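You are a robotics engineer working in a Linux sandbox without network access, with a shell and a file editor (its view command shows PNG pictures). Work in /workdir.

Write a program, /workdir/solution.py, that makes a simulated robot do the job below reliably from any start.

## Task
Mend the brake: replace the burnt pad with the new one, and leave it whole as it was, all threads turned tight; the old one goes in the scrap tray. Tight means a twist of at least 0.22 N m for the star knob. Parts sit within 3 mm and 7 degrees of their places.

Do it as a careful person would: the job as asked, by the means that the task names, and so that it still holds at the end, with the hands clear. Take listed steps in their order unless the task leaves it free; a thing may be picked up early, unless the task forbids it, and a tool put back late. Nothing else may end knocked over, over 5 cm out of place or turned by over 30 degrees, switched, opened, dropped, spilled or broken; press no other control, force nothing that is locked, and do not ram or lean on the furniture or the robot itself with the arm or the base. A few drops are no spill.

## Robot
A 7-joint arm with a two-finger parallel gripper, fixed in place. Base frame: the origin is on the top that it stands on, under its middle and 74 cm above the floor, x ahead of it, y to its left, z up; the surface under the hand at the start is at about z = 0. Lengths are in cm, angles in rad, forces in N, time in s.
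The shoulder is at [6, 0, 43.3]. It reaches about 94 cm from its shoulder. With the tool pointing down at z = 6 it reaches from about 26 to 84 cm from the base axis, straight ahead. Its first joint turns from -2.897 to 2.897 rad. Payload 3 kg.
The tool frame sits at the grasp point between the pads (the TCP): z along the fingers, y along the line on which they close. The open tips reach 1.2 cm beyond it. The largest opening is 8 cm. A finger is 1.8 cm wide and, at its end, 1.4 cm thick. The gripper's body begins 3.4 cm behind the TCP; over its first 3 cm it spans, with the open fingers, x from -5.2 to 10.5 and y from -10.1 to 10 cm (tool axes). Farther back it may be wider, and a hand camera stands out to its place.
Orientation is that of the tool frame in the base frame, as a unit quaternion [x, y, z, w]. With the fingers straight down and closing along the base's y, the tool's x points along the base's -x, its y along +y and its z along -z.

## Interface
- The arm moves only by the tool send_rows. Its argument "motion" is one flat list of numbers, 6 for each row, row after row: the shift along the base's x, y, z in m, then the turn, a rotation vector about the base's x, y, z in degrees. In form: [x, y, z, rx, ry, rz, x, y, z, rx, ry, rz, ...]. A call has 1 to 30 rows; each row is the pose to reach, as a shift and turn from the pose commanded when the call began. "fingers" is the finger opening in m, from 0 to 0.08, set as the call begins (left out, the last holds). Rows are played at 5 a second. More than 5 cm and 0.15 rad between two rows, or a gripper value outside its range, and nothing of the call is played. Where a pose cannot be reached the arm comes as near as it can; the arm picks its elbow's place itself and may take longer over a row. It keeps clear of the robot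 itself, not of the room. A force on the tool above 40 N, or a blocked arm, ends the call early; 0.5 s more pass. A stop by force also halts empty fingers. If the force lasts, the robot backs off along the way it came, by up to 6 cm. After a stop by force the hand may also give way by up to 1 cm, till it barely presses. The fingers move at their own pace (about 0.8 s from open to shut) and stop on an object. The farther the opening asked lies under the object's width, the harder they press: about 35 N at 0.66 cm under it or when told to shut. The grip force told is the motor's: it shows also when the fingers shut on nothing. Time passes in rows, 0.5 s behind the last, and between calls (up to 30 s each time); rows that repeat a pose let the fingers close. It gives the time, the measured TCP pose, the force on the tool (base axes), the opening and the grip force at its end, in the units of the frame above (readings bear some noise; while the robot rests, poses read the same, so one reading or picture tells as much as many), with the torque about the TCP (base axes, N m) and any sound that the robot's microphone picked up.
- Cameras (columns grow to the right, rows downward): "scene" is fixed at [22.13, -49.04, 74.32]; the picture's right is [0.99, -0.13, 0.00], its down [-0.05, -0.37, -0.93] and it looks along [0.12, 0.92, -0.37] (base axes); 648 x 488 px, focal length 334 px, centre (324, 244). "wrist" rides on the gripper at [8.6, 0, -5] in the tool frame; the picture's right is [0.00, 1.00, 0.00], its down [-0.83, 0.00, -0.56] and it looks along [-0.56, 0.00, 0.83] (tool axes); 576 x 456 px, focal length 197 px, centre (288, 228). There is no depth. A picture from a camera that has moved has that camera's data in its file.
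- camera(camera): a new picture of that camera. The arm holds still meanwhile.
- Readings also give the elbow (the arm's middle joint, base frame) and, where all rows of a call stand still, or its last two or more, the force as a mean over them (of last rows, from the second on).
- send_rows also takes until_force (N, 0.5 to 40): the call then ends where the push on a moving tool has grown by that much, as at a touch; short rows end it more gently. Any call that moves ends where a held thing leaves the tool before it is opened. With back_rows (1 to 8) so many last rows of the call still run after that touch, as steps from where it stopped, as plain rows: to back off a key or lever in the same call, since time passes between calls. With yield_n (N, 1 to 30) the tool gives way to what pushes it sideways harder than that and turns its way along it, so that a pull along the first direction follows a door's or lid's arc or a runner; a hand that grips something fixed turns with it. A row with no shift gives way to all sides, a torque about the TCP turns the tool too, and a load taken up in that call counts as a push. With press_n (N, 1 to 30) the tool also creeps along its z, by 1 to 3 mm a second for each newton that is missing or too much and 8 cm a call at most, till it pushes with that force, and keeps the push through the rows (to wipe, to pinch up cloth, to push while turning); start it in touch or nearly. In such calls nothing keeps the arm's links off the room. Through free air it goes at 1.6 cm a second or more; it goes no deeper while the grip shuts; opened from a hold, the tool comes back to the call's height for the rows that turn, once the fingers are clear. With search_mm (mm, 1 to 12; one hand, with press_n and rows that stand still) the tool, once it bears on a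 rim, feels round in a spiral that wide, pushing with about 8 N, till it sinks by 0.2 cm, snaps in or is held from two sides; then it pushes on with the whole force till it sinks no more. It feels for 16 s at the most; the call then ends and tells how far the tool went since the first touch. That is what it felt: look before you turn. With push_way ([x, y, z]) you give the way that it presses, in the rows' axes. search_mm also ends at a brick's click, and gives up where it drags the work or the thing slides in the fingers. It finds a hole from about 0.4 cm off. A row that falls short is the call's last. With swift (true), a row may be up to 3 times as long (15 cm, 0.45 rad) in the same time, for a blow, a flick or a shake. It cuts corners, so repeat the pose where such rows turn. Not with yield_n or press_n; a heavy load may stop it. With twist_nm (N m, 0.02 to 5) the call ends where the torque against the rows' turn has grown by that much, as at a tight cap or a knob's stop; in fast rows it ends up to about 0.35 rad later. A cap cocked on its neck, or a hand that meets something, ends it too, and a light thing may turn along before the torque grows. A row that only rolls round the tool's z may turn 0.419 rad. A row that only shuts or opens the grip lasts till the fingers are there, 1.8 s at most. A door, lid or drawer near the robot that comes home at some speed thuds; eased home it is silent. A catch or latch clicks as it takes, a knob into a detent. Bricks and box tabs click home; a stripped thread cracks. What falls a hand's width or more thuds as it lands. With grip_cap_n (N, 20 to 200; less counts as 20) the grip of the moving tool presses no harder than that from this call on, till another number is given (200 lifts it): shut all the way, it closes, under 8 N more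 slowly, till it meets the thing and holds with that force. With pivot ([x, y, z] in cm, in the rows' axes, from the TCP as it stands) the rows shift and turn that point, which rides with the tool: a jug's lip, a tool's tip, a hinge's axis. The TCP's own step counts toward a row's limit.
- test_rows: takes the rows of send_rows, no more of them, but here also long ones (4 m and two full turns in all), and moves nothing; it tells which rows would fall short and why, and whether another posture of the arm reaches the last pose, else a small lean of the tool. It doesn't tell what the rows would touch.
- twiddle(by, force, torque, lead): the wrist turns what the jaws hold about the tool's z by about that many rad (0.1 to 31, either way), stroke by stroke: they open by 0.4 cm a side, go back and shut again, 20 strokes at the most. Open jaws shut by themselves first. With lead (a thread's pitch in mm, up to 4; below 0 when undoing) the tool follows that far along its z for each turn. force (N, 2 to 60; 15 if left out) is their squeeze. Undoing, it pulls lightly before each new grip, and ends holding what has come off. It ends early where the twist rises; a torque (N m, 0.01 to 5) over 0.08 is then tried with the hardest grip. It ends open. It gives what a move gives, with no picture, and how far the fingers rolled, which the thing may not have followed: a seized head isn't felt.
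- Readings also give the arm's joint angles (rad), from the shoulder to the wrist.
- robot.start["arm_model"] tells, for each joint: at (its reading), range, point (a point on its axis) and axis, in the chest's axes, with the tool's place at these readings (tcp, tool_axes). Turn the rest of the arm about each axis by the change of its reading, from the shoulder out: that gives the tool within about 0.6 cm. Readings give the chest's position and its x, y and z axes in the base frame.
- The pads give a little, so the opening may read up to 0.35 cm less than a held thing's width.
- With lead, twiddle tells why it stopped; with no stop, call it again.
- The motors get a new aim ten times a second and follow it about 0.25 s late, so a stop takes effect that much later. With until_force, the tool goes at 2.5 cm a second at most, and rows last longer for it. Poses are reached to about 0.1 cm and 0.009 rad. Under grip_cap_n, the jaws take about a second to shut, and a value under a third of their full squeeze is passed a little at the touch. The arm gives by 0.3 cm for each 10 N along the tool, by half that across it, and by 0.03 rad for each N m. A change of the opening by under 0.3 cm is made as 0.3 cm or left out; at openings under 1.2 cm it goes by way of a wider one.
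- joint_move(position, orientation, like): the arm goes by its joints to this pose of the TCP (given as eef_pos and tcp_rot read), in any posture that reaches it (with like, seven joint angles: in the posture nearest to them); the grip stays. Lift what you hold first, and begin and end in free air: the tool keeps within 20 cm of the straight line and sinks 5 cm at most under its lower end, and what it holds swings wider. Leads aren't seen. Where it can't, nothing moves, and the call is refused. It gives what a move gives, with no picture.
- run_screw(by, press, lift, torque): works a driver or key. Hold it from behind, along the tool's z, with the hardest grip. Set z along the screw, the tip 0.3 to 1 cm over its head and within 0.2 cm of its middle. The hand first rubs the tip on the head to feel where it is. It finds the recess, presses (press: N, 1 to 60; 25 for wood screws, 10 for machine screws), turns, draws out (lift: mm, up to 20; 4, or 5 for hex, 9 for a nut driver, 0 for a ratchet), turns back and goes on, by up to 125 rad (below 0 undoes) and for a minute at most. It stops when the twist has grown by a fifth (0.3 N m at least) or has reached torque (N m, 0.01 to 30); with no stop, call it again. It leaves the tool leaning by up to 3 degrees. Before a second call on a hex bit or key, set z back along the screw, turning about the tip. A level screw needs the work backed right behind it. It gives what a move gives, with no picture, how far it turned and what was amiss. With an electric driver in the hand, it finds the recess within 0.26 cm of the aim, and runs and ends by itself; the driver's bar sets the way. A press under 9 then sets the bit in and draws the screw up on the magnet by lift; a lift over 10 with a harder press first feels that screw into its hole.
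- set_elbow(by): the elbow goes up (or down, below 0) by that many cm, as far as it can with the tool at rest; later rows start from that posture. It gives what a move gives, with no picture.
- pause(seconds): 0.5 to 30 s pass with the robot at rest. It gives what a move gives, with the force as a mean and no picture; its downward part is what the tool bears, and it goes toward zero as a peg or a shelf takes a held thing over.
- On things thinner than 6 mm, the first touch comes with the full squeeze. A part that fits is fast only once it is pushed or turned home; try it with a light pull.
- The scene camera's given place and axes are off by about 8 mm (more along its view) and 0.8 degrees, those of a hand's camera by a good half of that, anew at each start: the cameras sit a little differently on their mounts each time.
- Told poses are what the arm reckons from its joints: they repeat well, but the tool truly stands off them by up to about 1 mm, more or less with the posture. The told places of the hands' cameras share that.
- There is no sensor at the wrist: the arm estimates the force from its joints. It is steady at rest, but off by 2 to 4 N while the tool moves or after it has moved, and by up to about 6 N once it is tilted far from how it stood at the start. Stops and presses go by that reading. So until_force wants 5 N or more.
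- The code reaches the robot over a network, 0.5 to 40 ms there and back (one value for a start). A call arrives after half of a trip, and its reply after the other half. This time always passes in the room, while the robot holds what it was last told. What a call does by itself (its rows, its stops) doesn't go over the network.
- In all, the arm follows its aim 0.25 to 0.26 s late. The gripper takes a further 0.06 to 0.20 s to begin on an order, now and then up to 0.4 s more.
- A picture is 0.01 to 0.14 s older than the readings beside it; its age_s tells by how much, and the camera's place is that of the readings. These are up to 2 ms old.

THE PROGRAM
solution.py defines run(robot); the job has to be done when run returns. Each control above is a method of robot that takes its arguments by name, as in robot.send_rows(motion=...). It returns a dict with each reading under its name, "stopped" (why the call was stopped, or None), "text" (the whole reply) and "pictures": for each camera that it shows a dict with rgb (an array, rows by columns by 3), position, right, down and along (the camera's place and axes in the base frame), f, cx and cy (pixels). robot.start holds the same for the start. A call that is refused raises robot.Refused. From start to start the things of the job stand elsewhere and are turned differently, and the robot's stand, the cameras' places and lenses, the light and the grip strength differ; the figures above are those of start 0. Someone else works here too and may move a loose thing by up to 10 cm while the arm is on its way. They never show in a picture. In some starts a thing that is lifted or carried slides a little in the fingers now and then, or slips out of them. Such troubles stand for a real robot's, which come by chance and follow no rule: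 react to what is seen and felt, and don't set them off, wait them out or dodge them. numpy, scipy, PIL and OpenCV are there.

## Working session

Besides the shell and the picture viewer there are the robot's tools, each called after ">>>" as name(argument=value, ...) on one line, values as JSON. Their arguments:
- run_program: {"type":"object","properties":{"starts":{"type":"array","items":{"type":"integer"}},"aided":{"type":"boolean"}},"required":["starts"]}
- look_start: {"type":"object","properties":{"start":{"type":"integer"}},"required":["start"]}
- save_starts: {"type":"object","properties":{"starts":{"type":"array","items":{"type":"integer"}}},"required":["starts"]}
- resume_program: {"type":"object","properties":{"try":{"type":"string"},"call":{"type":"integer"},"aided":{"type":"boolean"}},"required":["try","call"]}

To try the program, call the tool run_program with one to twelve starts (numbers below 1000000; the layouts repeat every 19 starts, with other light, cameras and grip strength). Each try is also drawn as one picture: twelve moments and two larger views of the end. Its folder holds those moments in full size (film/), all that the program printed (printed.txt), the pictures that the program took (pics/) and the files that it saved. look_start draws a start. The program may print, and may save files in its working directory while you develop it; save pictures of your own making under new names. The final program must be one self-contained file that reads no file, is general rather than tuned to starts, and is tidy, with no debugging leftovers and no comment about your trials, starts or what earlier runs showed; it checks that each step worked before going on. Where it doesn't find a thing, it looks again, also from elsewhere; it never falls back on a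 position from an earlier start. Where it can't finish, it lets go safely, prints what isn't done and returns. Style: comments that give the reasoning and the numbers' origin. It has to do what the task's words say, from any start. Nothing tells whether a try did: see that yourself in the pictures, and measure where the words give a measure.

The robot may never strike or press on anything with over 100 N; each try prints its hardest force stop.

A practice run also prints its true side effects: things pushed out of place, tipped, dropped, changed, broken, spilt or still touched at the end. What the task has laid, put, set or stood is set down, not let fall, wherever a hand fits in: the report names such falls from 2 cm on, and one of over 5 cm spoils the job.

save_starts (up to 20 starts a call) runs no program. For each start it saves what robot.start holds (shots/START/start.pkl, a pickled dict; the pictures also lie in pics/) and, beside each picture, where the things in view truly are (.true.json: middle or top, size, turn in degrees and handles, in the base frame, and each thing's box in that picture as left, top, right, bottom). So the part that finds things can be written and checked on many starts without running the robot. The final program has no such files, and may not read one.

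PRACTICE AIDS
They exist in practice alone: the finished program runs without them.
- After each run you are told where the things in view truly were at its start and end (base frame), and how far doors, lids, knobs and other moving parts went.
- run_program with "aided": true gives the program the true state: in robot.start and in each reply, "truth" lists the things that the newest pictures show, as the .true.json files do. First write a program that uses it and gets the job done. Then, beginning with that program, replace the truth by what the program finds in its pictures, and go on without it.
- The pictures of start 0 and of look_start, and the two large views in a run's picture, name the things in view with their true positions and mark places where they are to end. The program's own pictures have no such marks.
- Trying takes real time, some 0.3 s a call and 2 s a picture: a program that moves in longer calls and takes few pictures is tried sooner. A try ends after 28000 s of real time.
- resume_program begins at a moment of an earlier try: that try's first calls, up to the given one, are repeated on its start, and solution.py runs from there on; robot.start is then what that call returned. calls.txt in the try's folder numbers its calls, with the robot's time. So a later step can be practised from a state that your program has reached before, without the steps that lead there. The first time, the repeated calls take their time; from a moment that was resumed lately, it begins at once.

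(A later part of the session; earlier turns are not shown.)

```bash
cd /workdir; cat dev/src/1_shapes.py dev/src/2_vision.py
```

```text
"""Mend the reel brake: swap the burnt pad for the new one and build the stack up again.

From the top the spindle carries the star knob, the spring, the thrust ring, the hub and the
pad. The first four are taken off and stood on the bench, the burnt pad goes to the scrap tray,
the new pad goes on, and the four return in reverse order; the knob is screwed down to a torque.

Everything is found with the wrist camera, by fitting the outlines of known shapes. Every loose
thing is looked at just before it is taken, and again in the hand before it is put anywhere.

Lengths are in cm, angles in rad, forces in N. A pose is a 4 x 4 matrix in the base frame.
"""
from dataclasses import dataclass, replace

import cv2
import numpy as np
from scipy.optimize import least_squares
from scipy.spatial import cKDTree
from scipy.spatial.transform import Rotation

DEG = np.pi / 180
UP = np.array([0.0, 0.0, 1.0])


class Trouble(Exception):
    """A step did not work out; it may be tried again after a fresh look."""


# ---------------------------------------------------------------------------------------------
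# Geometry
# ---------------------------------------------------------------------------------------------

def turn(vector):
    return Rotation.from_rotvec(vector).as_matrix()


def frame(position, rotation):
    pose = np.eye(4)
    pose[:3, :3], pose[:3, 3] = rotation, position
    return pose


def upright(xy, z, yaw):
    return frame([xy[0], xy[1], z], turn(yaw * UP))


def apply(pose, points):
    return np.asarray(points) @ pose[:3, :3].T + pose[:3, 3]


def heading(yaw):
    return np.array([np.cos(yaw), np.sin(yaw), 0.0])


def wrap(angle, period=2 * np.pi):
    return (angle + period / 2) % period - period / 2


def yaw_of(pose):
    return np.arctan2(pose[1, 0], pose[0, 0])


def tilt_of(pose):
    return np.arccos(np.clip(pose[2, 2], -1, 1))


def gap(a, b):
    """Level distance between two points."""
    return float(np.hypot(a[0] - b[0], a[1] - b[1]))


# ---------------------------------------------------------------------------------------------
# The things. Their sizes were measured in close pictures and between the jaws.
# ---------------------------------------------------------------------------------------------

def circle(radius, count=48):
    angle = np.arange(count) * 2 * np.pi / count
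    return radius * np.c_[np.cos(angle), np.sin(angle)]


def rectangle(length, width, corner, count=30):
    """Outline of a rectangle whose corners are cut off by `corner`."""
    sides = []
    for k, (out, along) in enumerate([(length, width), (width, length)] * 2):
        side = np.c_[np.full(count, out / 2), np.linspace(-1, 1, count) * (along / 2 - corner)]
        sides.append(side @ turn(k * 90 * DEG * UP)[:2, :2].T)
    return np.vstack(sides)


def star():
    """The knob: six lobes of radius 2.4, two of them on its y axis, between V notches."""
    angle = np.arange(90) * 4 * DEG
    radius = np.minimum(2.4, 1.8 + 0.6 * abs(wrap(angle, 60 * DEG)) / (14 * DEG))
    return radius[:, None] * circle(1, 90)


@dataclass(eq=False)
class Shape:
    """A pile of flat slabs about the z axis, with the origin in the middle of the underside."""
    name: str
    colour: str
    slabs: list                 # (outline, lowest z, highest z)
    hole: np.ndarray = None     # outline of the hole that runs through all slabs
    period: float = 0.0         # the turn about z after which it looks the same; 0 if round
    rests: tuple = (0.0,)       # tilts of its axis at which it can lie on the bench
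    seat: float = 0.0           # height of its underside in the finished brake
    width: float = 0.0          # its width between the jaws
    grip: float = 0.0           # height of the lowest finger corner over its underside

    def __post_init__(self):
        self.points = np.vstack([np.c_[outline, np.full(len(outline), z)]
                                 for outline, low, high in self.slabs for z in (low, high)])
        self.height = self.points[:, 2].max()
        self.radius = np.hypot(*self.points[:, :2].T).max()
        self.middle = self.height / 2 * UP


SQUARE_HOLE = rectangle(1.9, 1.9, 0.1, 8)
KNOB = Shape("star knob", "red", [(circle(1.1, 24), 0, 1.0), (star(), 1.0, 2.5)], circle(0.55, 16),
             60 * DEG, (0, 90 * DEG, 180 * DEG), seat=11.4, width=4.8, grip=0.8)
SPRING = Shape("spring", "coil", [(circle(1.0), 0, 3.2), (circle(1.16), 0.2, 3.0)], circle(0.81, 24),
               rests=(0, 90 * DEG), seat=8.2, width=2.4, grip=0.6)
RING = Shape("thrust ring", "yellow", [(circle(1.6), 0, 0.9)], circle(0.66, 24),
             seat=7.3, width=3.2, grip=0.12)
HUB = Shape("hub", "grey", [(circle(2.9), 0, 0.8), (circle(1.87), 0.8, 3.4)], circle(0.68, 24),
            rests=(0, 111 * DEG, 180 * DEG), seat=3.9, width=3.8, grip=1.1)
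OLD_PAD = Shape("burnt pad", "black", [(circle(2.9), 0, 0.9)], SQUARE_HOLE, 90 * DEG,
                seat=3.0, width=5.8, grip=0.12)
NEW_PAD = replace(OLD_PAD, name="new pad", colour="tan")
PLATE = Shape("brake", "green", [(rectangle(14, 9, 0.4), 0, 1.0)], period=180 * DEG)
TRAY = Shape("scrap tray", "red", [(rectangle(14, 11, 1.2), 0, 3.0)], period=180 * DEG)

TRAY_FLOOR, TRAY_WALL = 0.3, 0.6
BOSS_RADIUS, SPINDLE_RADIUS, SPINDLE_TOP = 2.45, 0.6, 12.7


# ---------------------------------------------------------------------------------------------
# Seeing
# ---------------------------------------------------------------------------------------------

def finger_blocks(opening):
    """The corners, in the tool frame, of each finger's tip and of its shank, which slants outward."""
    tip = [(0.0, 1.2), (1.5, 1.2), (1.6, -0.9), (0.0, -0.9)]
    shank = [(0.3, -0.8), (1.6, -0.2), (2.9, -2.4), (2.9, -3.6), (0.9, -3.6)]
    return [np.array([[x, side * (opening / 2 + y), z] for x in (-0.9, 0.9) for y, z in profile])
            for side in (-1, 1) for profile in (tip, shank)]


def disc(radius):
    return cv2.getStructuringElement(cv2.MORPH_ELLIPSE, (2 * radius + 1, 2 * radius + 1))


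def sample(image, uv):
    """The image at fractional pixel positions; zero outside it."""
    flat = np.clip(np.nan_to_num(uv), -1e4, 1e4).reshape(len(uv), -1, 2).astype(np.float32)
    values = cv2.remap(image.astype(np.float32), flat, None, cv2.INTER_LINEAR)
    return values.reshape(uv.shape[:-1] + image.shape[2:])


def camera_pose(picture):
    axes = np.column_stack([picture[key] for key in ("right", "down", "along")])
    return frame(picture["position"], Rotation.from_matrix(axes).as_matrix())


class View:
    """One wrist picture, sorted into colours, with the camera's place."""

    def __init__(self, picture, hand, opening, mount_error):
        self.rgb = np.asarray(picture["rgb"], np.float32)
        self.focal, self.centre = picture["f"], np.array([picture["cx"], picture["cy"]])
        self.told = camera_pose(picture)
        self.correct(mount_error)
        self.clear = self._beside_hand(hand, opening)
        self.colours = self._sort_colours()

    def correct(self, error):
        self.pose = self.told @ frame(error[:3], turn(error[3:]))
        self.eye = self.pose[:3, 3]

    def project(self, points):
        local = (np.asarray(points) - self.eye) @ self.pose[:3, :3]
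        return local[..., :2] / np.maximum(local[..., 2:], 0.1) * self.focal + self.centre

    def ground(self, uv, z):
        """Where the rays through these pixels meet the level z."""
        flat = (np.asarray(uv, float) - self.centre) / self.focal
        rays = np.concatenate([flat, np.ones_like(flat[..., :1])], -1) @ self.pose[:3, :3].T
        return self.eye + rays * (z - self.eye[2]) / np.minimum(rays[..., 2:], -0.01)

    def _beside_hand(self, hand, opening):
        covered = np.zeros(self.rgb.shape[:2], np.uint8)
        covered[int(self.project(apply(hand, [2.1, 0, -3.4]))[1]) - 4:] = 1     # the hand's body
        for block in finger_blocks(opening):
            cv2.fillConvexPoly(covered, cv2.convexHull(np.int32(self.project(apply(hand, block)))), 1)
        return cv2.dilate(covered, disc(3)) == 0

    def _sort_colours(self):
        """Masks by log colour ratios, which stay the same in the arm's deep shadow.

        The bench fills most of every picture, so its blue sets the white balance. The values
        (red, blue) are then: bench (-0.32, 0.22), plate (-0.16, -0.13), knob and tray (1.1, -0.1),
        new pad (0.3, -0.5), brass and spring (0.3, -1.3), hub and burnt pad (0, 0).
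        """
        smooth = cv2.GaussianBlur(self.rgb, (0, 0), 0.6) + 2
        light = smooth.max(2)
        red, blue = (np.log(smooth[..., k] / smooth[..., 1]) for k in (0, 2))
        bench = (blue - red > 0.3) & (light > 50)
        if bench.mean() > 0.1:
            red -= np.clip(np.median(red[bench]) + 0.32, -0.1, 0.1)
            blue -= np.clip(np.median(blue[bench]) - 0.22, -0.07, 0.07)
        self.warmth = red - blue
        lit = light > 14
        bench = (self.warmth < -0.27) & (blue > 0.05)
        green = (red < -0.05) & (red + blue < -0.14) & (blue <= 0.05)
        crimson = (red > 0.5) & (blue > -0.55 * red)
        golden = (red > 0.03) & ~crimson & lit      # highlights pale it, dark shadows look brown
        grey = ~bench & ~green & (self.warmth < 0.3)
        masks = {"blue": bench & lit, "green": green & lit, "red": crimson & lit,
                 "tan": golden & (blue < np.where(light > 60, -0.18, -0.45)),
                 "yellow": golden & (blue < np.where(light > 90, -0.3, -0.7)),
                 "grey": grey & (light > 22), "black": ~bench & ~green & (self.warmth < 0.5),
                 "lit": lit}
        # The spring's bore and the gaps between its turns are black.
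        enclosed = cv2.morphologyEx(np.uint8(masks["yellow"]), cv2.MORPH_CLOSE, disc(20)) > 0
        masks["coil"] = masks["yellow"] | enclosed & ((light < 25) | ~bench & ~green)
        return {name: mask & self.clear for name, mask in masks.items()}

    def silhouette(self, shape, pose):
        def prism(outline, low, high):
            return [np.int32(np.clip(self.project(apply(pose, np.c_[outline, np.full(len(outline), z)])),
                                     -4000, 4000) * 16) for z in (low, high)]

        mask = np.zeros(self.clear.shape, np.uint8)
        for slab in shape.slabs:
            low, high = prism(*slab)
            for face in [low, high, *np.stack([low, high, np.roll(high, 1, 0), np.roll(low, 1, 0)], 1)]:
                cv2.fillPoly(mask, [face], 1, shift=4)
        if shape.hole is not None:
            ends = [cv2.fillPoly(np.zeros_like(mask), [end], 1, shift=4)
                    for end in prism(shape.hole, 0, shape.height)]
            mask &= 1 - (ends[0] & ends[1])
        return mask

    def shows(self, shape, pose):
        """The share of the shape's silhouette that has its colour; None where it is out of sight."""
        whole = cv2.erode(self.silhouette(shape, pose), disc(1)) > 0
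        seen = whole & self.clear
        corners = self.project(apply(pose, shape.points))
        if sample(self.clear, corners).mean() < 0.5 or seen.sum() < max(20, 0.5 * whole.sum()):
            return None
        return self.colours[shape.colour][seen].mean()

    def _outline(self, shape, pose):
        """Points of the shape that lie on its silhouette, and their outward normals in the picture."""
        eye = apply(np.linalg.inv(pose), self.eye)
        walls = list(shape.slabs)
        if shape.hole is not None:
            walls.append((shape.hole[::-1], 0, shape.height))
        points, tangents = [], []
        for outline, low, high in walls:
            along = np.roll(outline, -1, 0) - np.roll(outline, 1, 0)
            faces_eye = ((eye[:2] - outline) * along[:, ::-1]) @ [1, -1] > 0
            for z, cap_faces_eye in ((low, eye[2] < low), (high, eye[2] > high)):
                rim = faces_eye != cap_faces_eye
                points += [[x, y, z] for x, y in outline[rim]]
                tangents += [[x, y, 0] for x, y in along[rim]]
            for x, y in outline[faces_eye != np.roll(faces_eye, 1)]:
                heights = np.arange(low + 0.2, high - 0.1, 0.2)
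                points += [[x, y, z] for z in heights]
                tangents += [UP] * len(heights)
        points, tangents = np.array(points), np.array(tangents)
        uv = self.project(apply(pose, points))
        normals = (self.project(apply(pose, points + 0.01 * tangents)) - uv)[:, ::-1] * [1, -1]
        normals /= np.linalg.norm(normals, axis=1, keepdims=True) + 1e-9
        mask = self.silhouette(shape, pose)
        side = sample(mask, uv - 2 * normals) - sample(mask, uv + 2 * normals)
        keep = (abs(side) > 0.6) & (sample(self.clear, uv) > 0.99)
        return points[keep], (normals * np.sign(side)[:, None])[keep]

    def _edges(self, colour, uv, normals, reach):
        """Along each normal: how far off the colour ends, and whether it ends there at all."""
        steps = np.arange(-reach - 3, reach + 3.1, 0.5)
        lines = uv[:, None] + normals[:, None] * steps[:, None]
        total = np.cumsum(sample(self.colours[colour], lines), 1)
        drop = (2 * total[:, 6:-6] - total[:, :-12] - total[:, 12:]) / 6
        offsets = steps[6:-6] + 0.25
        best = np.argmax(drop - 0.2 * abs(offsets) / reach, 1)
        found = drop[np.arange(len(uv)), best] > 0.5
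        # Blur moves a colour border toward its darker side; the steepest change marks the edge.
        fine = offsets[best, None] + np.arange(-2, 2.1, 0.5)
        profile = sample(self.rgb, uv[:, None] + normals[:, None] * fine[..., None])
        change = np.linalg.norm(profile[:, 2:] - profile[:, :-2], axis=2) ** 4 + 1e-6
        offset = (change * fine[:, 1:-1]).sum(1) / change.sum(1)
        return offset, found & (sample(self.clear, uv + normals * (offset[:, None] + 1.5)) > 0.99)

    def match(self, shape, pose, reach):
        """Pair the shape's outline with edges at most `reach` pixels away.

        Returns which points found one, and a function that gives their misses for any pose.
        """
        points, normals = self._outline(shape, pose)
        if len(points) < 12:
            return np.zeros(12, bool), lambda trial: np.zeros(12)
        uv = self.project(apply(pose, points))
        offset, found = self._edges(shape.colour, uv, normals, reach)
        return found, lambda trial: ((self.project(apply(trial, points)) - uv) * normals).sum(1) - offset

    def blobs(self, shape):
        """Patches of the shape's colour that are about its size and lie on the bench or the plate."""
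        mask = cv2.morphologyEx(np.uint8(self.colours[shape.colour]), cv2.MORPH_OPEN, disc(1))
        count, labels, stats, centres = cv2.connectedComponentsWithStats(
            cv2.morphologyEx(mask, cv2.MORPH_CLOSE, disc(2)))
        for k in range(1, count):
            ray = self.ground(centres[k], shape.height / 2) - self.eye
            depth = ray @ self.pose[:3, 2]
            area = stats[k, cv2.CC_STAT_AREA] * (depth / self.focal) ** 3 * self.focal / -ray[2]
            if stats[k, cv2.CC_STAT_AREA] < 25 or not 0.5 < area / shape.radius ** 2 < 14:
                continue
            blob = np.uint8(labels == k)
            around = (cv2.dilate(blob, disc(8)) > cv2.dilate(blob, disc(3))) & self.colours["lit"]
            if around.any() and (self.colours["blue"] | self.colours["green"])[around].mean() > 0.4:
                yield blob, centres[k]

    def overlap(self, shape, pose, blob):
        mask = self.silhouette(shape, pose) & self.clear
        return (mask & blob).sum() / max(1, (mask | blob).sum())

    def spin(self, shape, pose):
        """The pose turned about its own axis so that the square hole or the lobes match best."""
        vote = np.where(self.colours[shape.colour], 1, -1) * self.clear
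        turned = [pose @ upright((0, 0), 0, yaw)
                  for yaw in np.linspace(-shape.period / 2, shape.period / 2, 12, endpoint=False)]
        return max(turned, key=lambda trial: (self.silhouette(shape, trial) * vote).sum())

    def find(self, shape, floor=lambda point: 0.0):
        """Every place where the shape seems to rest, as (quality, pose), the best first."""
        finds = []
        for blob, centre in self.blobs(shape):
            for tilt in shape.rests:
                guesses = []
                for yaw in np.arange(0, 2 * np.pi if np.sin(tilt) > 0.01 else 0.1, 20 * DEG):
                    rotation = turn(yaw * UP) @ turn([0, tilt, 0])
                    lift = floor(self.ground(centre, 1.0)) - (shape.points @ rotation[2]).min()
                    middle = rotation @ shape.points.mean(0)
                    guesses.append(frame(self.ground(centre, lift + middle[2]) - middle, rotation))
                pose = max(guesses, key=lambda guess: self.overlap(shape, guess, blob))
                pose, support = fit([self], shape, pose, RESTING)
                if shape.period:
                    pose, support = fit([self], shape, self.spin(shape, pose), RESTING, reaches=(4, 3, 2))
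                finds.append((support * self.overlap(shape, pose, blob), pose))
        return sorted(finds, key=lambda find: -find[0])

    def scan(self, shape):
        """The best place for the plate or the tray, as (quality, pose).

        These are often partly hidden, and the leaflet shows drawings of the brake. So the test is
        a template: the thing's colour inside its outline, and bare bench all round it.
        """
        x, y = np.meshgrid(*[np.arange(-70, 70, 0.5) + self.eye[k] for k in (0, 1)])
        uv = self.project(np.dstack([x, y, np.full_like(x, shape.height)]))
        own, bench = sample(self.colours[shape.colour], uv), sample(self.colours["blue"], uv)
        near = np.dstack(np.meshgrid(*[np.arange(-12, 12.1, 0.5)] * 2))
        best = (0.0, np.eye(4))
        for yaw in np.arange(0, np.pi, 10 * DEG):
            out = (abs(near @ turn(yaw * UP)[:2, :2]) - shape.points[:, :2].max(0)).max(2)
            inside, around = np.float32(out < 0), np.float32((out > 0.7) & (out < 2.5))
            match = cv2.filter2D(own, -1, inside / inside.sum()) * cv2.filter2D(bench, -1, around / around.sum())
            k = np.unravel_index(match.argmax(), match.shape)
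            if match[k] > best[0]:
                best = (match[k], upright((x[k], y[k]), 0, yaw))
        pose, support = fit([self], shape, best[1], RESTING)
        return best[0] * support, pose

    def specks(self):
        """The middles of the small paint specks on the bench, in pixels."""
        usual = cv2.medianBlur(np.uint8(np.clip(self.warmth * 100 + 128, 0, 255)), 15)
        excess = cv2.GaussianBlur(self.warmth, (0, 0), 0.8) - (usual - 128.0) / 100
        bench = cv2.erode(cv2.medianBlur(np.uint8(self.colours["blue"]), 15), disc(7))
        count, labels, stats, _ = cv2.connectedComponentsWithStats(np.uint8(excess > 0.13) & bench)
        rows, columns = np.indices(labels.shape)
        weight, u, v = (np.bincount(labels.ravel(), ((excess - 0.11) * factor).ravel(), count)[1:]
                        for factor in (1, columns, rows))
        size = stats[1:, cv2.CC_STAT_AREA]
        return (np.c_[u, v] / weight[:, None])[(size > 2) & (size < 120)]


# How far a guess may be off: shifts along and turns about the level axes ahead, left and up.
RESTING = np.array([2.0, 2.0, 0.0, 0.0, 0.0, 0.5])
LEANING = np.array([2.0, 2.0, 1.0, 0.3, 0.3, 0.5])
IN_HAND = np.array([0.4, 0.2, 0.3, 0.0, 0.08, 0.1])
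ON_SPINDLE = np.array([0.1, 0.1, 0.5, 0.0, 0.0, 0.5])


def fit(views, shape, guess, freedom, yaw=0.0, reaches=(10, 5, 3, 2)):
    """Move the guessed pose till the shape's outline lies on the edges in all the views.

    Returns the pose and the share of the outline that found its edge. `yaw` is what "ahead" means
    for `freedom`; `reaches` are the search ranges of the rounds, in pixels.
    """
    axes, middle = turn(yaw * UP), apply(guess, shape.middle)
    if not shape.period and np.sin(tilt_of(guess)) < 0.2:
        freedom = freedom * [1, 1, 1, 1, 1, 0]

    def moved(change):
        shift, rotation = axes @ (change * freedom)[:3], turn(axes @ (change * freedom)[3:])
        return frame(middle + shift - rotation @ middle, rotation) @ guess

    def misses(change):
        return np.concatenate([miss(moved(change)) for _, miss in matches])

    change = np.zeros(6)
    for reach in reaches:
        matches = [view.match(shape, moved(change), reach) for view in views]
        found = np.concatenate([found for found, _ in matches])
        slopes = np.column_stack([(misses(change + 0.01 * k) - misses(change)) / 0.01 for k in np.eye(6)])
        for _ in range(4):
            errors = misses(change)
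            # Neighbouring points err alike, so each counts as if it were 2 pixels uncertain.
            weighted = slopes.T * found / (1 + (errors / (0.35 * reach)) ** 2) / 2 ** 2
            change = change - np.linalg.solve(weighted @ slopes + np.eye(6), weighted @ errors + change)
    return moved(change), float(np.mean(found & (abs(misses(change)) < 1.5)))


def calibrate(views):
    """How the camera sits off its told place: the error that makes all views agree on the specks.

    Returns the error (shift and turn in the camera's axes) and the number of specks that agree.
    """
    specks = [view.specks() for view in views]
    owner = np.concatenate([np.full(len(s), k) for k, s in enumerate(specks)])
    expected = np.array([0.5] * 3 + [0.01] * 3)     # about 5 mm and half a degree, as specified

    def on_bench(error):
        for view in views:
            view.correct(error)
        return np.vstack([view.ground(s, 0.0) for view, s in zip(views, specks)])

    def misses(error):
        points = on_bench(error)
        return ((points[a] - points[b])[:, :2] / pixel[:, None]).ravel()

    error, agreeing = np.zeros(6), 0
    for radius in (2.0, 1.5, 1.0, 0.7, 0.5, 0.3, 0.3):
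        points = on_bench(error)
        distance = np.linalg.norm(points - np.array([view.eye for view in views])[owner], axis=1)
        a, b = cKDTree(points).query_pairs(radius, output_type="ndarray").T
        useful = (owner[a] != owner[b]) & (np.maximum(distance[a], distance[b]) < 65)
        a, b = a[useful], b[useful]
        pixel = np.hypot(distance[a], distance[b]) / views[0].focal
        error = least_squares(lambda e: np.r_[misses(e), 0.3 * e / expected], error, x_scale=expected,
                              loss="cauchy", f_scale=1.5 * radius).x
        agreeing = int(np.sum(np.hypot(*misses(error).reshape(-1, 2).T) < 0.6))
    on_bench(error)
    return error, agreeing
```

```bash
cd /workdir; cat dev/src/3_arm.py dev/src/4_bench.py
```

```text
# ---------------------------------------------------------------------------------------------
# Moving. A stance is (x, y, z, yaw, pitch): the jaws always close along a level line. With a
# pitch the hand leans toward heading(yaw), which brings its camera over the grasp point.
# ---------------------------------------------------------------------------------------------

SHOULDER = np.array([6.0, 0.0])
MID_TWIST = 45 * DEG    # the yaw, from the arm's bearing, that centres the last joint


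def hand_poses(stances):
    flat = np.reshape(stances, (-1, 5))
    poses = np.tile(np.eye(4), (len(flat), 1, 1))
    poses[:, :3, :3] = Rotation.from_euler("ZY", flat[:, 3:]).as_matrix() * [-1, 1, -1]
    poses[:, :3, 3] = flat[:, :3]
    return poses.reshape(np.shape(stances)[:-1] + (4, 4))


def raised(stance, by):
    return stance + np.array([0, 0, by, 0, 0])


def at_height(stance, z):
    return raised(stance, z - stance[2])


def bearing(point):
    return np.arctan2(point[..., 1] - SHOULDER[1], point[..., 0] - SHOULDER[0])


def twist(stance):
    return MID_TWIST + wrap(stance[..., 3] - bearing(stance) - MID_TWIST)


def between(start, end, step=3.0, eased=True, bulge=0.0):
    """Rows from one stance to another: round the shoulder, and never past the last joint's stop.

    `bulge` is how far the middle of the way swings outward.
    """
    a, b = (np.array([bearing(s), gap(s, SHOULDER), s[2], twist(s), s[4]]) for s in (start, end))
    change = b - a
    length = np.linalg.norm([change[0] * max(a[1], b[1]), abs(change[1]) + 3 * abs(bulge), change[2]])
    rows = max(length / step, np.hypot(change[0] + change[3], change[4]) / 0.12)
    share = np.linspace(0, 1, int(rows * (1.5 if eased else 1)) + 2)[1:]
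    share = share ** 2 * (3 - 2 * share) if eased else share
    angle, radius, z, spin, pitch = (a + np.outer(share, change)).T
    radius += bulge * np.sin(np.pi * share)
    return np.c_[SHOULDER + radius[:, None] * np.c_[np.cos(angle), np.sin(angle)], z, angle + spin, pitch]


class Arm:
    """The robot's readings, its moves and its kinematics."""

    GRIP_FORCE = 35     # ten times the weight of the hub, the heaviest part
    TOUCH = 6           # just above what the force estimate drifts by in motion

    def __init__(self, robot):
        self.robot = robot
        self.read(robot.start)
        self.mount = np.linalg.inv(self.pose) @ camera_pose(robot.start["pictures"]["wrist"])
        self.mount_error = np.zeros(6)
        model = robot.start["arm_model"]
        chest = frame(robot.start["chest position"], np.transpose(robot.start["chest axes"]))
        self.rest, self.limits = np.array(model["at"]), np.array(model["range"])
        self.pivots, self.axes = apply(chest, model["point"]), np.array(model["axis"]) @ chest[:3, :3].T
        self.tool = chest @ frame(model["tcp"], np.transpose(model["tool_axes"]))
        self.limits[3, 0] = 0.47    # the elbow's angle with the arm at full stretch

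    def read(self, reply):
        self.pose = frame(reply["eef_pos"], Rotation.from_quat(reply["tcp_rot"]).as_matrix())
        self.opening, self.stopped = reply["gripper_width"], reply["stopped"] or ""
        self.joints = np.array(reply["joint angles"])
        return reply

    @property
    def stance(self):
        yaw = np.arctan2(-self.pose[0, 1], self.pose[1, 1])
        return np.r_[self.pose[:3, 3], yaw, np.arctan2(-self.pose[:3, 2] @ heading(yaw), -self.pose[2, 2])]

    def look(self):
        picture = self.robot.camera(camera="wrist")["pictures"]["wrist"]
        self.pose = camera_pose(picture) @ np.linalg.inv(self.mount)
        return View(picture, self.pose, self.opening, self.mount_error)

    def _rows(self, path):
        """Rows count from the pose as measured, so tracking errors do not add up."""
        poses = hand_poses(path)
        turns = Rotation.from_matrix(poses[:, :3, :3] @ self.pose[:3, :3].T).as_rotvec() / DEG
        return np.c_[(poses[:, :3, 3] - self.pose[:3, 3]) / 100, turns].ravel().tolist()

    def can_follow(self, path):
        few = path[np.unique(np.linspace(0, len(path) - 1, 30).round().astype(int))]
        return "would fall short" not in self.robot.test_rows(motion=self._rows(few))

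    def follow(self, path, **options):
        """Play the rows. True if they ran through, False if the touch asked for ended them."""
        path = np.vstack([path, path[-1]])
        for rows in np.array_split(path, len(path) // 24 + 1):    # each under half a turn
            self.read(self.robot.send_rows(motion=self._rows(rows), **options))
            if "as much as was asked" in self.stopped:
                return False
            if self.stopped:
                raise Trouble(self.stopped)
            if np.linalg.norm(self.pose[:3, 3] - rows[-1, :3]) > 1.0:
                raise Trouble("the arm fell short of its goal")
        return True

    def go(self, stance, step=3.0):
        self.follow(between(self.stance, stance, step))

    def feel(self, stance, step, force=TOUCH):
        """Move till something is touched; True if the stance was reached untouched.

        The stop takes a quarter second, so `step`, the length of a row, sets how hard it lands.
        """
        return self.follow(between(self.stance, stance, step, eased=False), until_force=force)

    def set_jaws(self, opening):
        self.read(self.robot.send_rows(motion=[0.0] * 6 * (3 if opening else 6),
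                                       fingers=min(opening, 8.0) / 100, grip_cap_n=self.GRIP_FORCE))

    def twiddle(self, **settings):
        return self.read(self.robot.twiddle(**settings))["fingers rolled"]

    def lift_elbow(self):
        """The third joint is near zero with the elbow on top; the arm does not return there by itself."""
        if abs(self.joints[2]) > 0.25:
            self.read(self.robot.set_elbow(by=20))

    def unwind(self):
        """Twiddling leaves the last joint near a stop and the elbow swung out: bring both back."""
        wound = wrap(twist(self.stance) + self.joints[6]) - self.joints[6] - MID_TWIST
        spins = np.linspace(0, -wound, int(abs(wound) / 0.12) + 2)
        self.follow(self.stance + np.outer(spins, [0, 0, 0, 1, 0]))
        self.lift_elbow()

    def _chain(self, joints):
        """For many postures at once: the tool's poses, and each joint's pivot and axis."""
        turns = turn((self.axes * (joints - self.rest)[..., None]).reshape(-1, 3)).reshape(-1, 7, 3, 3)
        links = np.tile(np.eye(4), (len(joints), 7, 1, 1))
        links[..., :3, :3] = turns
        links[..., :3, 3] = self.pivots - np.einsum("njab,jb->nja", turns, self.pivots)
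        for k in range(1, 7):
            links[:, k] = links[:, k - 1] @ links[:, k]
        pivots = np.einsum("njab,jb->nja", links[..., :3, :3], self.pivots) + links[..., :3, 3]
        return links[:, 6] @ self.tool, pivots, np.einsum("njab,jb->nja", links[..., :3, :3], self.axes)

    def postures(self, stances):
        """Elbow-up joint angles for the stances, their least distance from a stop, and the pivots."""
        goals, low, high = hand_poses(stances), *self.limits.T
        joints = np.tile([0, 0.4, 0, 2.0, 0, 0.8, 0], (len(stances), 1))
        joints[:, 0], joints[:, 6] = bearing(stances), -twist(stances)
        for k in range(36):
            tools, pivots, axes = self._chain(joints)
            # 30 cm of shift weigh as much as a radian of turn.
            turns = Rotation.from_matrix(goals[:, :3, :3] @ tools[:, :3, :3].swapaxes(1, 2))
            error = np.c_[(goals - tools)[:, :3, 3] / 30, turns.as_rotvec()][..., None]
            slopes = np.dstack([np.cross(axes, tools[:, None, :3, 3] - pivots) / 30, axes])
            inverse = slopes @ np.linalg.inv(slopes.swapaxes(1, 2) @ slopes + 1e-3 * np.eye(6))
            wish = -0.3 * ((2 * joints - low - high) / (high - low)) ** 5 - 0.1 * joints * np.eye(7)[2]
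            wish = wish[..., None] * (k < 30)
            change = (wish + inverse @ (error - slopes.swapaxes(1, 2) @ wish))[..., 0]
            joints = np.clip(joints + change / np.maximum(1, abs(change).max(1, keepdims=True) / 0.4), low, high)
        margin = np.minimum(joints - low, high - joints).min(1)
        return joints, np.where(np.linalg.norm(error, axis=(1, 2)) < 0.003, margin, -1.0), pivots


# ---------------------------------------------------------------------------------------------
# What stands where, and how much room the hand has
# ---------------------------------------------------------------------------------------------

BARRED = 1e6    # the cost of a stance that cannot be taken


def skin(x, y, z):
    """Points 1.3 cm apart on the faces of a box."""
    grid = np.stack(np.meshgrid(*[np.linspace(a, b, int((b - a) / 1.3) + 2) for a, b in (x, y, z)]), -1)
    inner = np.zeros(grid.shape[:3], bool)
    inner[1:-1, 1:-1, 1:-1] = True
    return grid[~inner]


HAND_BODY = np.vstack([skin((-2.1, 2.1), (-10.3, 10.3), (-11.0, -3.4)),     # body
                       skin((-5.2, -2.1), (-1.8, 1.8), (-8.5, -4.5)),       # box on its back
                       skin((7.6, 11.2), (-1.8, 1.8), (-8.8, -4.5)),        # camera
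                       skin((2.1, 7.6), (-1.0, 1.0), (-10.5, -7.5)),        # the camera's stalk
                       skin((-4.5, 4.5), (-10.0, 4.5), (-17.0, -11.5))[::3]])   # last link


def finger_points(opening):
    return np.vstack([block * share + np.roll(block, 1, 0) * (1 - share)
                      for block in finger_blocks(opening) for share in (1.0, 0.5)])


def pillar(pose, half_sizes, radius, top):
    """An obstacle that rises from the bench: a rectangle grown by a radius, up to `top`."""
    return [*pose[:2, 3], yaw_of(pose), *half_sizes, radius, top]


def shortfall(have, want):
    return np.maximum(0, 1 - have / want) ** 2


class Bench:
    """The known things as pillars, and a map of the bare bench for everything else."""

    STAND = pillar(upright((-2.5, 4.5), 0, 0), (17.5, 17.5), 0, 10.0)   # the robot's own foot plate
    TALL = 28.0     # what is unknown counts as this high: a little over the leaflet
    SPAN = 130      # the map reaches this far from the base, in cells of 1 cm

    def __init__(self):
        self.plate = self.tray = self.room = None
        self.stack = [OLD_PAD, HUB, RING, SPRING, KNOB]     # on the spindle, from below
        self.loose = {}                                     # shape -> pose, for the other parts

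    def seat(self, shape):
        return self.plate @ upright((0, 0), shape.seat, 0)

    def floor(self, point):
        """The height of what a part lies on at this point."""
        for pose, shape, z in ((self.plate, PLATE, PLATE.height), (self.tray, TRAY, TRAY_FLOOR)):
            if pose is not None and all(abs(apply(np.linalg.inv(pose), point)[:2]) < shape.points[:, :2].max(0)):
                return z
        return 0.0

    def pillars(self, skip=None):
        found = [self.STAND]
        if self.plate is not None:
            found.append(pillar(self.plate, (7.0, 4.5), 0, PLATE.height))
            found += [pillar(self.plate @ upright((x, y), 0, 0), (0, 0), 0.6, 1.5)      # its bolts
                      for x in (-5.7, 5.7) for y in (-3.2, 3.2)]
            if skip not in self.stack:
                found.append(pillar(self.plate, (0, 0), BOSS_RADIUS, OLD_PAD.seat))
                found.append(pillar(self.plate, (0, 0), SPINDLE_RADIUS, SPINDLE_TOP))
                found += [pillar(self.plate, (0, 0), part.radius, part.seat + part.height) for part in self.stack]
        if self.tray is not None:
            half, wall = TRAY.points[:, :2].max(0) - TRAY_WALL / 2, TRAY_WALL / 2
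            found += [pillar(self.tray @ upright(side * half * across, 0, 0), half * across[::-1], wall, TRAY.height)
                      for side in (-1, 1) for across in np.eye(2)]
        for shape, pose in self.loose.items():
            if shape is not skip:
                points, middle = apply(pose, shape.points), apply(pose, shape.middle)
                radius = np.hypot(*(points - middle)[:, :2].T).max()
                found.append(pillar(upright(middle, 0, 0), (0, 0), radius, points[:, 2].max()))
        return np.array(found)

    @staticmethod
    def _beside(points, pillar_):
        """Level distance from a pillar's wall; negative inside."""
        x, y, yaw, half_length, half_width, radius, _ = np.float32(pillar_)
        dx, dy, cos, sin = points[..., 0] - x, points[..., 1] - y, np.cos(yaw), np.sin(yaw)
        along, across = abs(dx * cos + dy * sin) - half_length, abs(dy * cos - dx * sin) - half_width
        return np.hypot(np.maximum(along, 0), np.maximum(across, 0)) - radius

    def map(self, views):
        """Bench is wherever some view shows blue or a known thing stands; the rest is unknown."""
        x, y = np.meshgrid(*[np.arange(-self.SPAN, self.SPAN + 1.0)] * 2)
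        cells = np.dstack([x, y, np.zeros_like(x)])
        bare = np.any([sample(cv2.medianBlur(np.uint8(view.colours["blue"]), 5), view.project(cells)) > 0.5
                       for view in views], 0)
        for known in self.pillars():
            bare |= self._beside(cells, known) < 2.5     # with the strip that it hides or shades
        if self.tray is not None:
            bare |= self._beside(cells, pillar(self.tray, TRAY.points[:, :2].max(0), 0, 0)) <= 0
        bare = cv2.morphologyEx(np.uint8(bare), cv2.MORPH_CLOSE, disc(3))
        self.room = (cv2.distanceTransform(bare, cv2.DIST_L2, 5)
                     - cv2.distanceTransform(1 - bare, cv2.DIST_L2, 5))

    def room_at(self, points):
        """Level distance to the bench's edge or the nearest unknown thing; negative beyond it."""
        cell = np.clip(np.round(np.asarray(points)[..., :2]).astype(int) + self.SPAN, 0, 2 * self.SPAN)
        return self.room[cell[..., 1], cell[..., 0]]

    def crowding(self, spots, radius):
        """The cost of standing a part at these spots: it wants room for the hand all round."""
        return (sum(shortfall(self._beside(spots, p) - radius, 9.0) for p in self.pillars())
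                + 4 * shortfall(self.room_at(spots), 22.0))

    def risk(self, points, skip=None, thickness=0.0):
        """The cost of each set of points (first axis) coming near things.

        Known things are placed to 2 mm or so and bar a stance that comes closer. The unknown only
        costs, though dearly: much of it is the empty space beyond the bench's edge.
        """
        cost = np.zeros(len(points))
        low, high = points.min((0, 1)), points.max((0, 1))
        for known in self.pillars(skip):
            reach = np.hypot(*known[3:5]) + known[5] + thickness + 2
            if any(known[:2] < low[:2] - reach) or any(known[:2] > high[:2] + reach):
                continue
            distance = np.hypot(np.maximum(self._beside(points, known), 0),
                                np.maximum(points[..., 2] - known[6], 0)).min(1) - thickness
            cost += 2 * shortfall(distance, 2.0) + BARRED * (distance < 0.12)
        if self.room is not None:
            room, above = self.room_at(points), points[..., 2] - self.TALL
            distance = np.where((room > 0) & (above > 0), np.hypot(room, above), np.maximum(room, above))
            cost += 4 * shortfall(distance.min(1) - thickness, 5.0)
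        return cost
```

```bash
cd /workdir; sed -n 1,360p dev/src/5_job.py
```

```text
# ---------------------------------------------------------------------------------------------
# The job
# ---------------------------------------------------------------------------------------------

# The spindle stands 9.7 cm over the pad, and the hand's body begins 3.4 cm behind the grasp point.
# At this pitch the spindle passes in front of the body while the hand's back still clears the bench.
SLANT = 48 * DEG
LEVEL_CAMERA = 34 * DEG     # at this pitch the camera looks straight down
BUILD_ORDER = [NEW_PAD, HUB, RING, SPRING, KNOB]
THREAD_PITCH = 1.5          # mm
THREAD_START = 12.3         # the knob's underside once it has dropped over the spindle's tip
TIGHT = 0.38                # N m: well over the 0.22 asked for, and under the 0.55 where jaws slip
TRAY_OPENING = 6.3          # just enough to free the pad between the tray's walls
STANDS = 8 * DEG            # a part tilted by less than this stands upright


def grip_stance(shape, pose, yaw, pitch):
    """The stance that takes the part across its axis, with the fingers' lowest corner on it."""
    drop = 0.9 * abs(np.sin(pitch)) + 1.2 * np.cos(pitch)
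    ahead = (0.9 * np.cos(pitch) - 1.2 * abs(np.sin(pitch))) * np.clip(pitch / SLANT, -1, 1)
    if tilt_of(pose) < STANDS:
        point = pose[:3, 3] + (shape.grip + drop) * UP
    else:
        _, low, high = max(shape.slabs, key=lambda slab: slab[0].max())
        point = apply(pose, (low + high) / 2 * UP)
        point[2] = max(point[2], apply(pose, shape.points)[:, 2].min() + 0.15 + drop)
    return np.r_[point - ahead * heading(yaw), yaw, pitch]


def grip_yaws(shape, pose, liked):
    """The yaws at which the jaws meet the part squarely."""
    if np.sin(tilt_of(pose)) > np.sin(STANDS):
        return np.arctan2(pose[1, 2], pose[0, 2]) + np.array([0, np.pi])
    if shape is KNOB:
        return yaw_of(pose) + np.arange(6) * KNOB.period
    return liked + np.arange(24) * 15 * DEG


@dataclass
class Hold:
    """A part in the jaws, and its pose in the tool frame."""
    shape: Shape
    pose: np.ndarray

    @property
    def level_pitch(self):
        """The hand's pitch at which the part stands upright."""
        return np.arctan2(self.pose[0, 2], -self.pose[2, 2])

    def stance(self, xy, z, yaw, pitch):
        """The stance that has the middle of the part's underside over xy, its lowest point at z."""
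        part = hand_poses([0, 0, 0, yaw, pitch]) @ self.pose
        return np.r_[xy[:2] - part[:2, 3], z - apply(part, self.shape.points)[:, 2].min(), yaw, pitch]

    def lowest(self, hand):
        return apply(hand @ self.pose, self.shape.points)[:, 2].min()


class Job:
    def __init__(self, robot):
        self.arm, self.bench = Arm(robot), Bench()
        self.hold = None        # what is in the jaws
        self.lost = {}          # shape -> where it was last, for parts that have to be searched for
        self.work_yaw = None    # the hand's yaw at the spindle
        self.scrapped = self.tight = False

    # ----- choosing and reaching stances -----

    def risk(self, stances, opening, skip=None, hold=None):
        """The cost of each stance for the hand, and for the part in it."""
        poses = hand_poses(stances)
        points = np.vstack([HAND_BODY, finger_points(opening)]
                           + ([apply(hold.pose, hold.shape.points[::3])] if hold else []))
        points = np.float32(points @ poses[:, :3, :3].swapaxes(1, 2) + poses[:, None, :3, 3])
        lowest = points[:, :len(HAND_BODY), 2].min(1)
        return self.bench.risk(points, skip) + shortfall(lowest, 0.7) + BARRED * (lowest < 0.3)

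    def strain(self, stances):
        """The cost of each stance for the arm: joints near their stops, the wrist near things."""
        _, margin, pivots = self.arm.postures(stances)
        forearm = [pivots[:, 5] + share * (pivots[:, 3] - pivots[:, 5]) for share in (0, 0.2, 0.4)]
        wrist = np.stack(forearm + [hand_poses(stances)[:, :3] @ [0, 0, -21, 1]], 1)
        return (4 * shortfall(margin, 0.6) + BARRED * (margin < 0.03)
                + self.bench.risk(wrist, thickness=6.0))

    def rank(self, options, dislike, opening, skip=None, hold=None):
        """The cost of each option, which is a short list of stances to be taken in turn."""
        options = np.array(options)
        cost = dislike + sum(self.risk(s, opening, skip, hold) for s in options.swapaxes(0, 1))
        best = np.argsort(cost)[:300]
        total = np.full(len(cost), BARRED)
        total[best] = cost[best] + np.max([self.strain(s) for s in options[best].swapaxes(0, 1)], 0)
        return total

    def choose(self, options, dislike, opening, skip=None, hold=None):
        """The cheapest option that the arm confirms it can follow from where it is."""
        cost = self.rank(options, dislike, opening, skip, hold)
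        self.arm.lift_elbow()
        for k in np.argsort(cost)[:15]:
            if cost[k] < BARRED:
                legs = [between(a, b) for a, b in zip(options[k], options[k][1:])]
                if self.arm.can_follow(np.vstack(self.route(options[k][0]) + legs)):
                    return k
        raise Trouble("there is no clear stance within reach")

    def route(self, goal):
        """Straight up, across on the lowest way that is clear, and straight down."""
        start = self.arm.stance
        least, best = max(start[2], goal[2]), (np.inf,)
        for bulge in (0, -6, 6, -12):
            across = np.vstack([start, between(start, goal, 2.0, False, bulge)])
            if bulge and not all(28 < gap(stance, SHOULDER) < 66 for stance in across[[len(across) // 2]]):
                continue
            for z in np.arange(least, max(least, 36.0) + 0.1, 2.0):
                # Low ways are worth more with a part in the jaws: if it slips, it falls less far.
                cost = (0.1 if self.hold else 0.03) * z + 0.03 * abs(bulge)
                if cost < best[0]:
                    level = np.array([at_height(stance, z) for stance in across])
                    best = min(best, (cost + self.risk(level, self.arm.opening, hold=self.hold).max(), z, bulge))
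        _, z, bulge = best
        rise, fall = at_height(start, z), at_height(goal, z)
        return [between(start, rise), between(rise, fall, bulge=bulge), between(fall, goal)]

    def travel(self, goal):
        self.arm.follow(np.vstack(self.route(goal)))

    def look_from(self, point, yaw, pitch):
        """A picture with the camera at about this point, and the hand's yaw as near as may be."""
        turns = np.arange(-165, 181, 15) * DEG
        camera = [(hand_poses([0, 0, 0, yaw + t, pitch]) @ self.arm.mount)[:3, 3] for t in turns]
        options = [[np.r_[point - offset, yaw + t, pitch]] for t, offset in zip(turns, camera)]
        self.travel(options[self.choose(options, abs(turns), self.arm.opening, hold=self.hold)][0])
        return self.arm.look()

    def overviews(self, points, height):
        """Pictures from above those of the points that the camera can be brought over."""
        for point in points:
            angle, radius = bearing(np.asarray(point)), np.clip(gap(point, SHOULDER), 34, 64)
            eye = np.r_[SHOULDER, height] + radius * heading(angle)
            try:
                yield self.look_from(eye, angle + 75 * DEG, LEVEL_CAMERA)
            except Trouble:
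                continue

    # ----- finding things -----

    def find_brake(self):
        """Look outward from high up, first ahead of the hand, then to both sides."""
        self.arm.go(at_height(self.arm.stance, max(self.arm.stance[2], 36)))
        first = bearing(self.arm.stance)
        for angle in np.clip(first + np.array([0, 50, -50, 100, -100, 150, -150]) * DEG, -2.4, 2.4):
            self.arm.go(np.r_[np.r_[SHOULDER, 44] + 40 * heading(angle), angle, 0])
            quality, pose = self.arm.look().scan(PLATE)
            if quality > 0.15:      # the brake scores 0.25 and more, its drawings under 0.1
                return pose
        raise Trouble("the brake was not found")

    def survey(self):
        """Calibrate the camera, place the brake, the tray and the new pad, and map the bench."""
        rough = self.find_brake()[:3, 3]
        views = []
        # Views that differ in yaw, pitch and height tell the camera's six errors apart. All keep
        # the hand above the leaflet, whose place is not known yet.
        for spin, pitch, height in ((-90, 30, 49), (0, 0, 37), (90, 30, 49), (165, 0, 37), (60, 45, 42)):
            yaw = bearing(rough) + spin * DEG
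            eye = rough + height * UP - (0 if pitch else 8) * heading(yaw)
            views.append(self.look_from(eye, yaw, pitch * DEG))
        self.arm.mount_error, agreeing = calibrate(views)
        quality, plate = max((view.scan(PLATE) for view in views), key=lambda find: find[0])
        if agreeing < 40 or quality < 0.25:
            raise Trouble("the views of the brake do not agree")
        self.bench.plate = fit(views, PLATE, plate, RESTING)[0]
        self.find_tray(views)
        self.bench.map(views)
        for _, pose in self.sightings(NEW_PAD, views, rough)[:1]:
            self.bench.loose[NEW_PAD] = pose
        self.bench.map(views)
        if NEW_PAD not in self.bench.loose:
            self.lost[NEW_PAD] = rough

    def around(self, point, distance):
        return [point + distance * heading(bearing(point) + k * 90 * DEG) for k in (1, 3, 2, 0)]

    def find_tray(self, views):
        """Take the tray from these views, or add views from round the brake till it shows."""
        more = self.overviews(self.around(self.bench.plate[:3, 3], 25), 48)
        while True:
            quality, pose = max((view.scan(TRAY) for view in views), key=lambda find: find[0])
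            if quality > 0.2:       # it scores 0.25 when half hidden; nothing else passes 0.1
                self.bench.tray = pose
                return
            view = next(more, None)
            if view is None:
                raise Trouble("the scrap tray was not found")
            views.append(view)

    def sightings(self, shape, views, near):
        """Where the views show the part on the bench, apart from other things; the likeliest first."""
        others = [pose[:3, 3] for other, pose in self.bench.loose.items() if other is not shape]
        others.append(self.bench.plate[:3, 3])
        finds = [(quality - 0.004 * gap(pose[:3, 3], near), pose)
                 for view in views for quality, pose in view.find(shape, self.bench.floor)
                 if quality > 0.2 and self.bench.room_at(pose[:3, 3]) > -1
                 and all(gap(apply(pose, shape.middle), other) > 2.2 for other in others)]
        return sorted(finds, key=lambda find: -find[0])

    def inspect(self, shape, point):
        """Settle a part's pose from two close views: one alone cannot tell how it lies."""
        for height in (20, 27):
            try:
                views = [self.look_from(np.r_[point[:2], height], self.arm.stance[3], LEVEL_CAMERA)]
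                break
            except Trouble:
                views = []
        views = views or list(self.overviews([point], 32))
        if not views:
            return False
        middle = self.arm.stance
        options = [[middle + np.r_[7 * heading(middle[3] + side * 90 * DEG), 0, 0]] for side in (1, -1, 0)]
        self.travel(options[self.choose(options, np.array([0, 0, 1.0]), self.arm.opening)][0])
        views.append(self.arm.look())
        best, most = None, 0.55
        for _, guess in self.sightings(shape, views, point):
            if gap(guess[:3, 3], point) < 6:
                # A pose that rests flat is believed unless a leaning one fits clearly better.
                for freedom, doubt in ((RESTING, 0.0), (LEANING, 0.1)):
                    pose, support = fit(views, shape, guess, freedom)
                    if support - doubt > most and apply(pose, shape.points)[:, 2].min() > -0.2:
                        best, most = pose, support - doubt
        if best is not None:
            self.bench.loose[shape] = best
        return best is not None

    def search(self, shape):
        """Find a part that fell or was moved: on the bench near its last place, then farther off."""
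        last = self.lost[shape]
        self.arm.set_jaws(8)
        tried = []
        for view in self.overviews([last] + self.around(last, 14) + self.around(last, 28), 40):
            for _, pose in self.sightings(shape, [view], last):
                if all(gap(pose[:3, 3], other) > 4 for other in tried):
                    tried.append(pose[:3, 3])
                    if self.inspect(shape, pose[:3, 3]):
                        del self.lost[shape]
                        return
        raise Trouble(f"the {shape.name} was not found")

    def watch(self, view, but=None):
        """Follow parts that someone has moved, so that the hand keeps clear of them."""
        for shape, pose in list(self.bench.loose.items()):
            share = view.shows(shape, pose)
            if shape is not but and share is not None and share < 0.4:
                for _, new in self.sightings(shape, [view], pose[:3, 3])[:1]:
                    if gap(new[:3, 3], pose[:3, 3]) < 12:
                        self.bench.loose[shape] = new

    def refit_plate(self, view):
        """Place the brake as seen from the present posture, which cancels the arm's own errors."""
        pose, support = fit([view], PLATE, self.bench.plate, RESTING * 0.2, reaches=(5, 3, 2))
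        if support < 0.4 or gap(pose[:3, 3], self.bench.plate[:3, 3]) > 0.6:
            raise Trouble("the brake's plate does not show clearly")
        self.bench.plate = pose

    def refit_hold(self, view):
        """Measure how the part sits in the jaws now: it may have slid."""
        shape, hand = self.hold.shape, self.arm.pose
        pose, support = fit([view], shape, hand @ self.hold.pose, IN_HAND, self.arm.stance[3], (16, 8, 4, 2))
        if support < 0.5:
            raise Trouble(f"the {shape.name} does not show clearly in the hand")
        self.hold.pose = np.linalg.inv(hand) @ pose

    def has_slid(self, view):
        """Whether the part has left its place in the jaws, judged against any background."""
        believed = self.arm.pose @ self.hold.pose
        pose, support = fit([view], self.hold.shape, believed, IN_HAND * [1, 1, 1, 0, 0, 0], self.arm.stance[3])
        return support > 0.5 and gap(pose[:3, 3], believed[:3, 3]) > 0.15

    # ----- taking and setting down -----

    def close_on(self, shape, pose):
        self.arm.set_jaws(0)
        if self.arm.opening > 1.6:      # more than the bare spindle
            self.hold = Hold(shape, np.linalg.inv(self.arm.pose) @ pose)
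            self.hold.pose[1, 3] -= apply(self.hold.pose, shape.middle)[1]      # the jaws centre it
        if not self.hold or (tilt_of(pose) < STANDS and abs(self.arm.opening - shape.width) > 0.6):
            self.hold = None
            self.arm.set_jaws(2 * shape.radius + 2)
            raise Trouble(f"the jaws missed the {shape.name}")

    def let_go(self, by=1.5):
        """Open the jaws, lift the hand off the part, and return where the part was left."""
        pose, self.hold = self.arm.pose @ self.hold.pose, None
        self.arm.set_jaws(self.arm.opening + by)
        self.arm.go(raised(self.arm.stance, 5), 1.5)
        return pose

    def lower(self, stance, beyond=0.5, slow=0.5, force=Arm.TOUCH):
        """Lower the hand to the stance, or that far `beyond` it, till it lands; returns how early it did.

        Only the last stretch, where the landing is due, is `slow`. Before it, `force` is put up with.
        """
        if self.arm.stance[2] < stance[2] + slow + 0.1 or self.arm.feel(raised(stance, slow), 0.4, force):
            self.arm.feel(raised(stance, -beyond), 0.12)
        return self.arm.stance[2] - stance[2]

    def grip_options(self, shape, pitches):
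        """Ways to take a loose part, as (hover, grip), and how much each is disliked."""
        pose = self.bench.loose[shape]
        grips = np.array([grip_stance(shape, pose, yaw, pitch)
                          for pitch in pitches for yaw in grip_yaws(shape, pose, self.work_yaw)])
        return np.stack([raised(grips, 5), grips], 1), 0.3 * np.sqrt(abs(wrap(grips[:, 3] - self.work_yaw)))

    def pick(self, shape, options, dislike):
        """Take a loose part, looking at it from just above and again before the jaws close."""
        opening = min(2 * shape.radius + 2, 8)
        hover, grip = options[self.choose(options, dislike, opening, shape)]
        self.arm.set_jaws(opening)
        self.travel(hover)
        view = self.arm.look()
        self.watch(view, shape)
        pose = self.confirm(shape, view, 1.0)
        yaw = min(grip_yaws(shape, pose, grip[3]), key=lambda yaw: abs(wrap(yaw - grip[3])))
        grip = grip_stance(shape, pose, yaw, grip[4])
        if self.risk(grip[None], opening, shape)[0] >= BARRED or abs(wrap(yaw - hover[3])) > 15 * DEG:
            raise Trouble(f"the {shape.name} needs another grip")
        self.arm.go(raised(grip, min(shape.height + 1, 4)))
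        if self.lower(grip, beyond=0) > 0.3:
            self.lose(shape)
            raise Trouble(f"the hand met something on its way to the {shape.name}")
        self.confirm(shape, self.arm.look(), 0.4, 0.3)
        try:
            self.close_on(shape, pose)
        except Trouble:
            self.lose(shape)
            raise
        del self.bench.loose[shape]
        self.arm.go(raised(self.arm.stance, 5), 1.5)

    def confirm(self, shape, view, leeway, least=0.5):
        """Refit a loose part where it is believed to be; if it is not there, it counts as lost."""
        believed = self.bench.loose[shape]
        pose, support = fit([view], shape, believed, RESTING)
        if shape.period:
            pose, support = fit([view], shape, view.spin(shape, pose), RESTING, reaches=(5, 3, 2))
        if support < least or gap(pose[:3, 3], believed[:3, 3]) > leeway:
            self.lose(shape)
            raise Trouble(f"the {shape.name} is not where it was")
        self.bench.loose[shape] = pose
        return pose

    def lose(self, shape):
        self.lost[shape] = self.bench.loose.pop(shape)[:3, 3]

    def parking(self):
        """A stance that stands the held part on bare bench near the brake, as upright as may be."""
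        hold, brake = self.hold, self.bench.plate[:3, 3]
        spots = np.array([brake + radius * heading(angle) for radius in np.arange(14, 36, 3)
                          for angle in np.arange(0, 2 * np.pi, 3 / radius)])
        reach = np.hypot(*(spots[:, :2] - SHOULDER).T)
```

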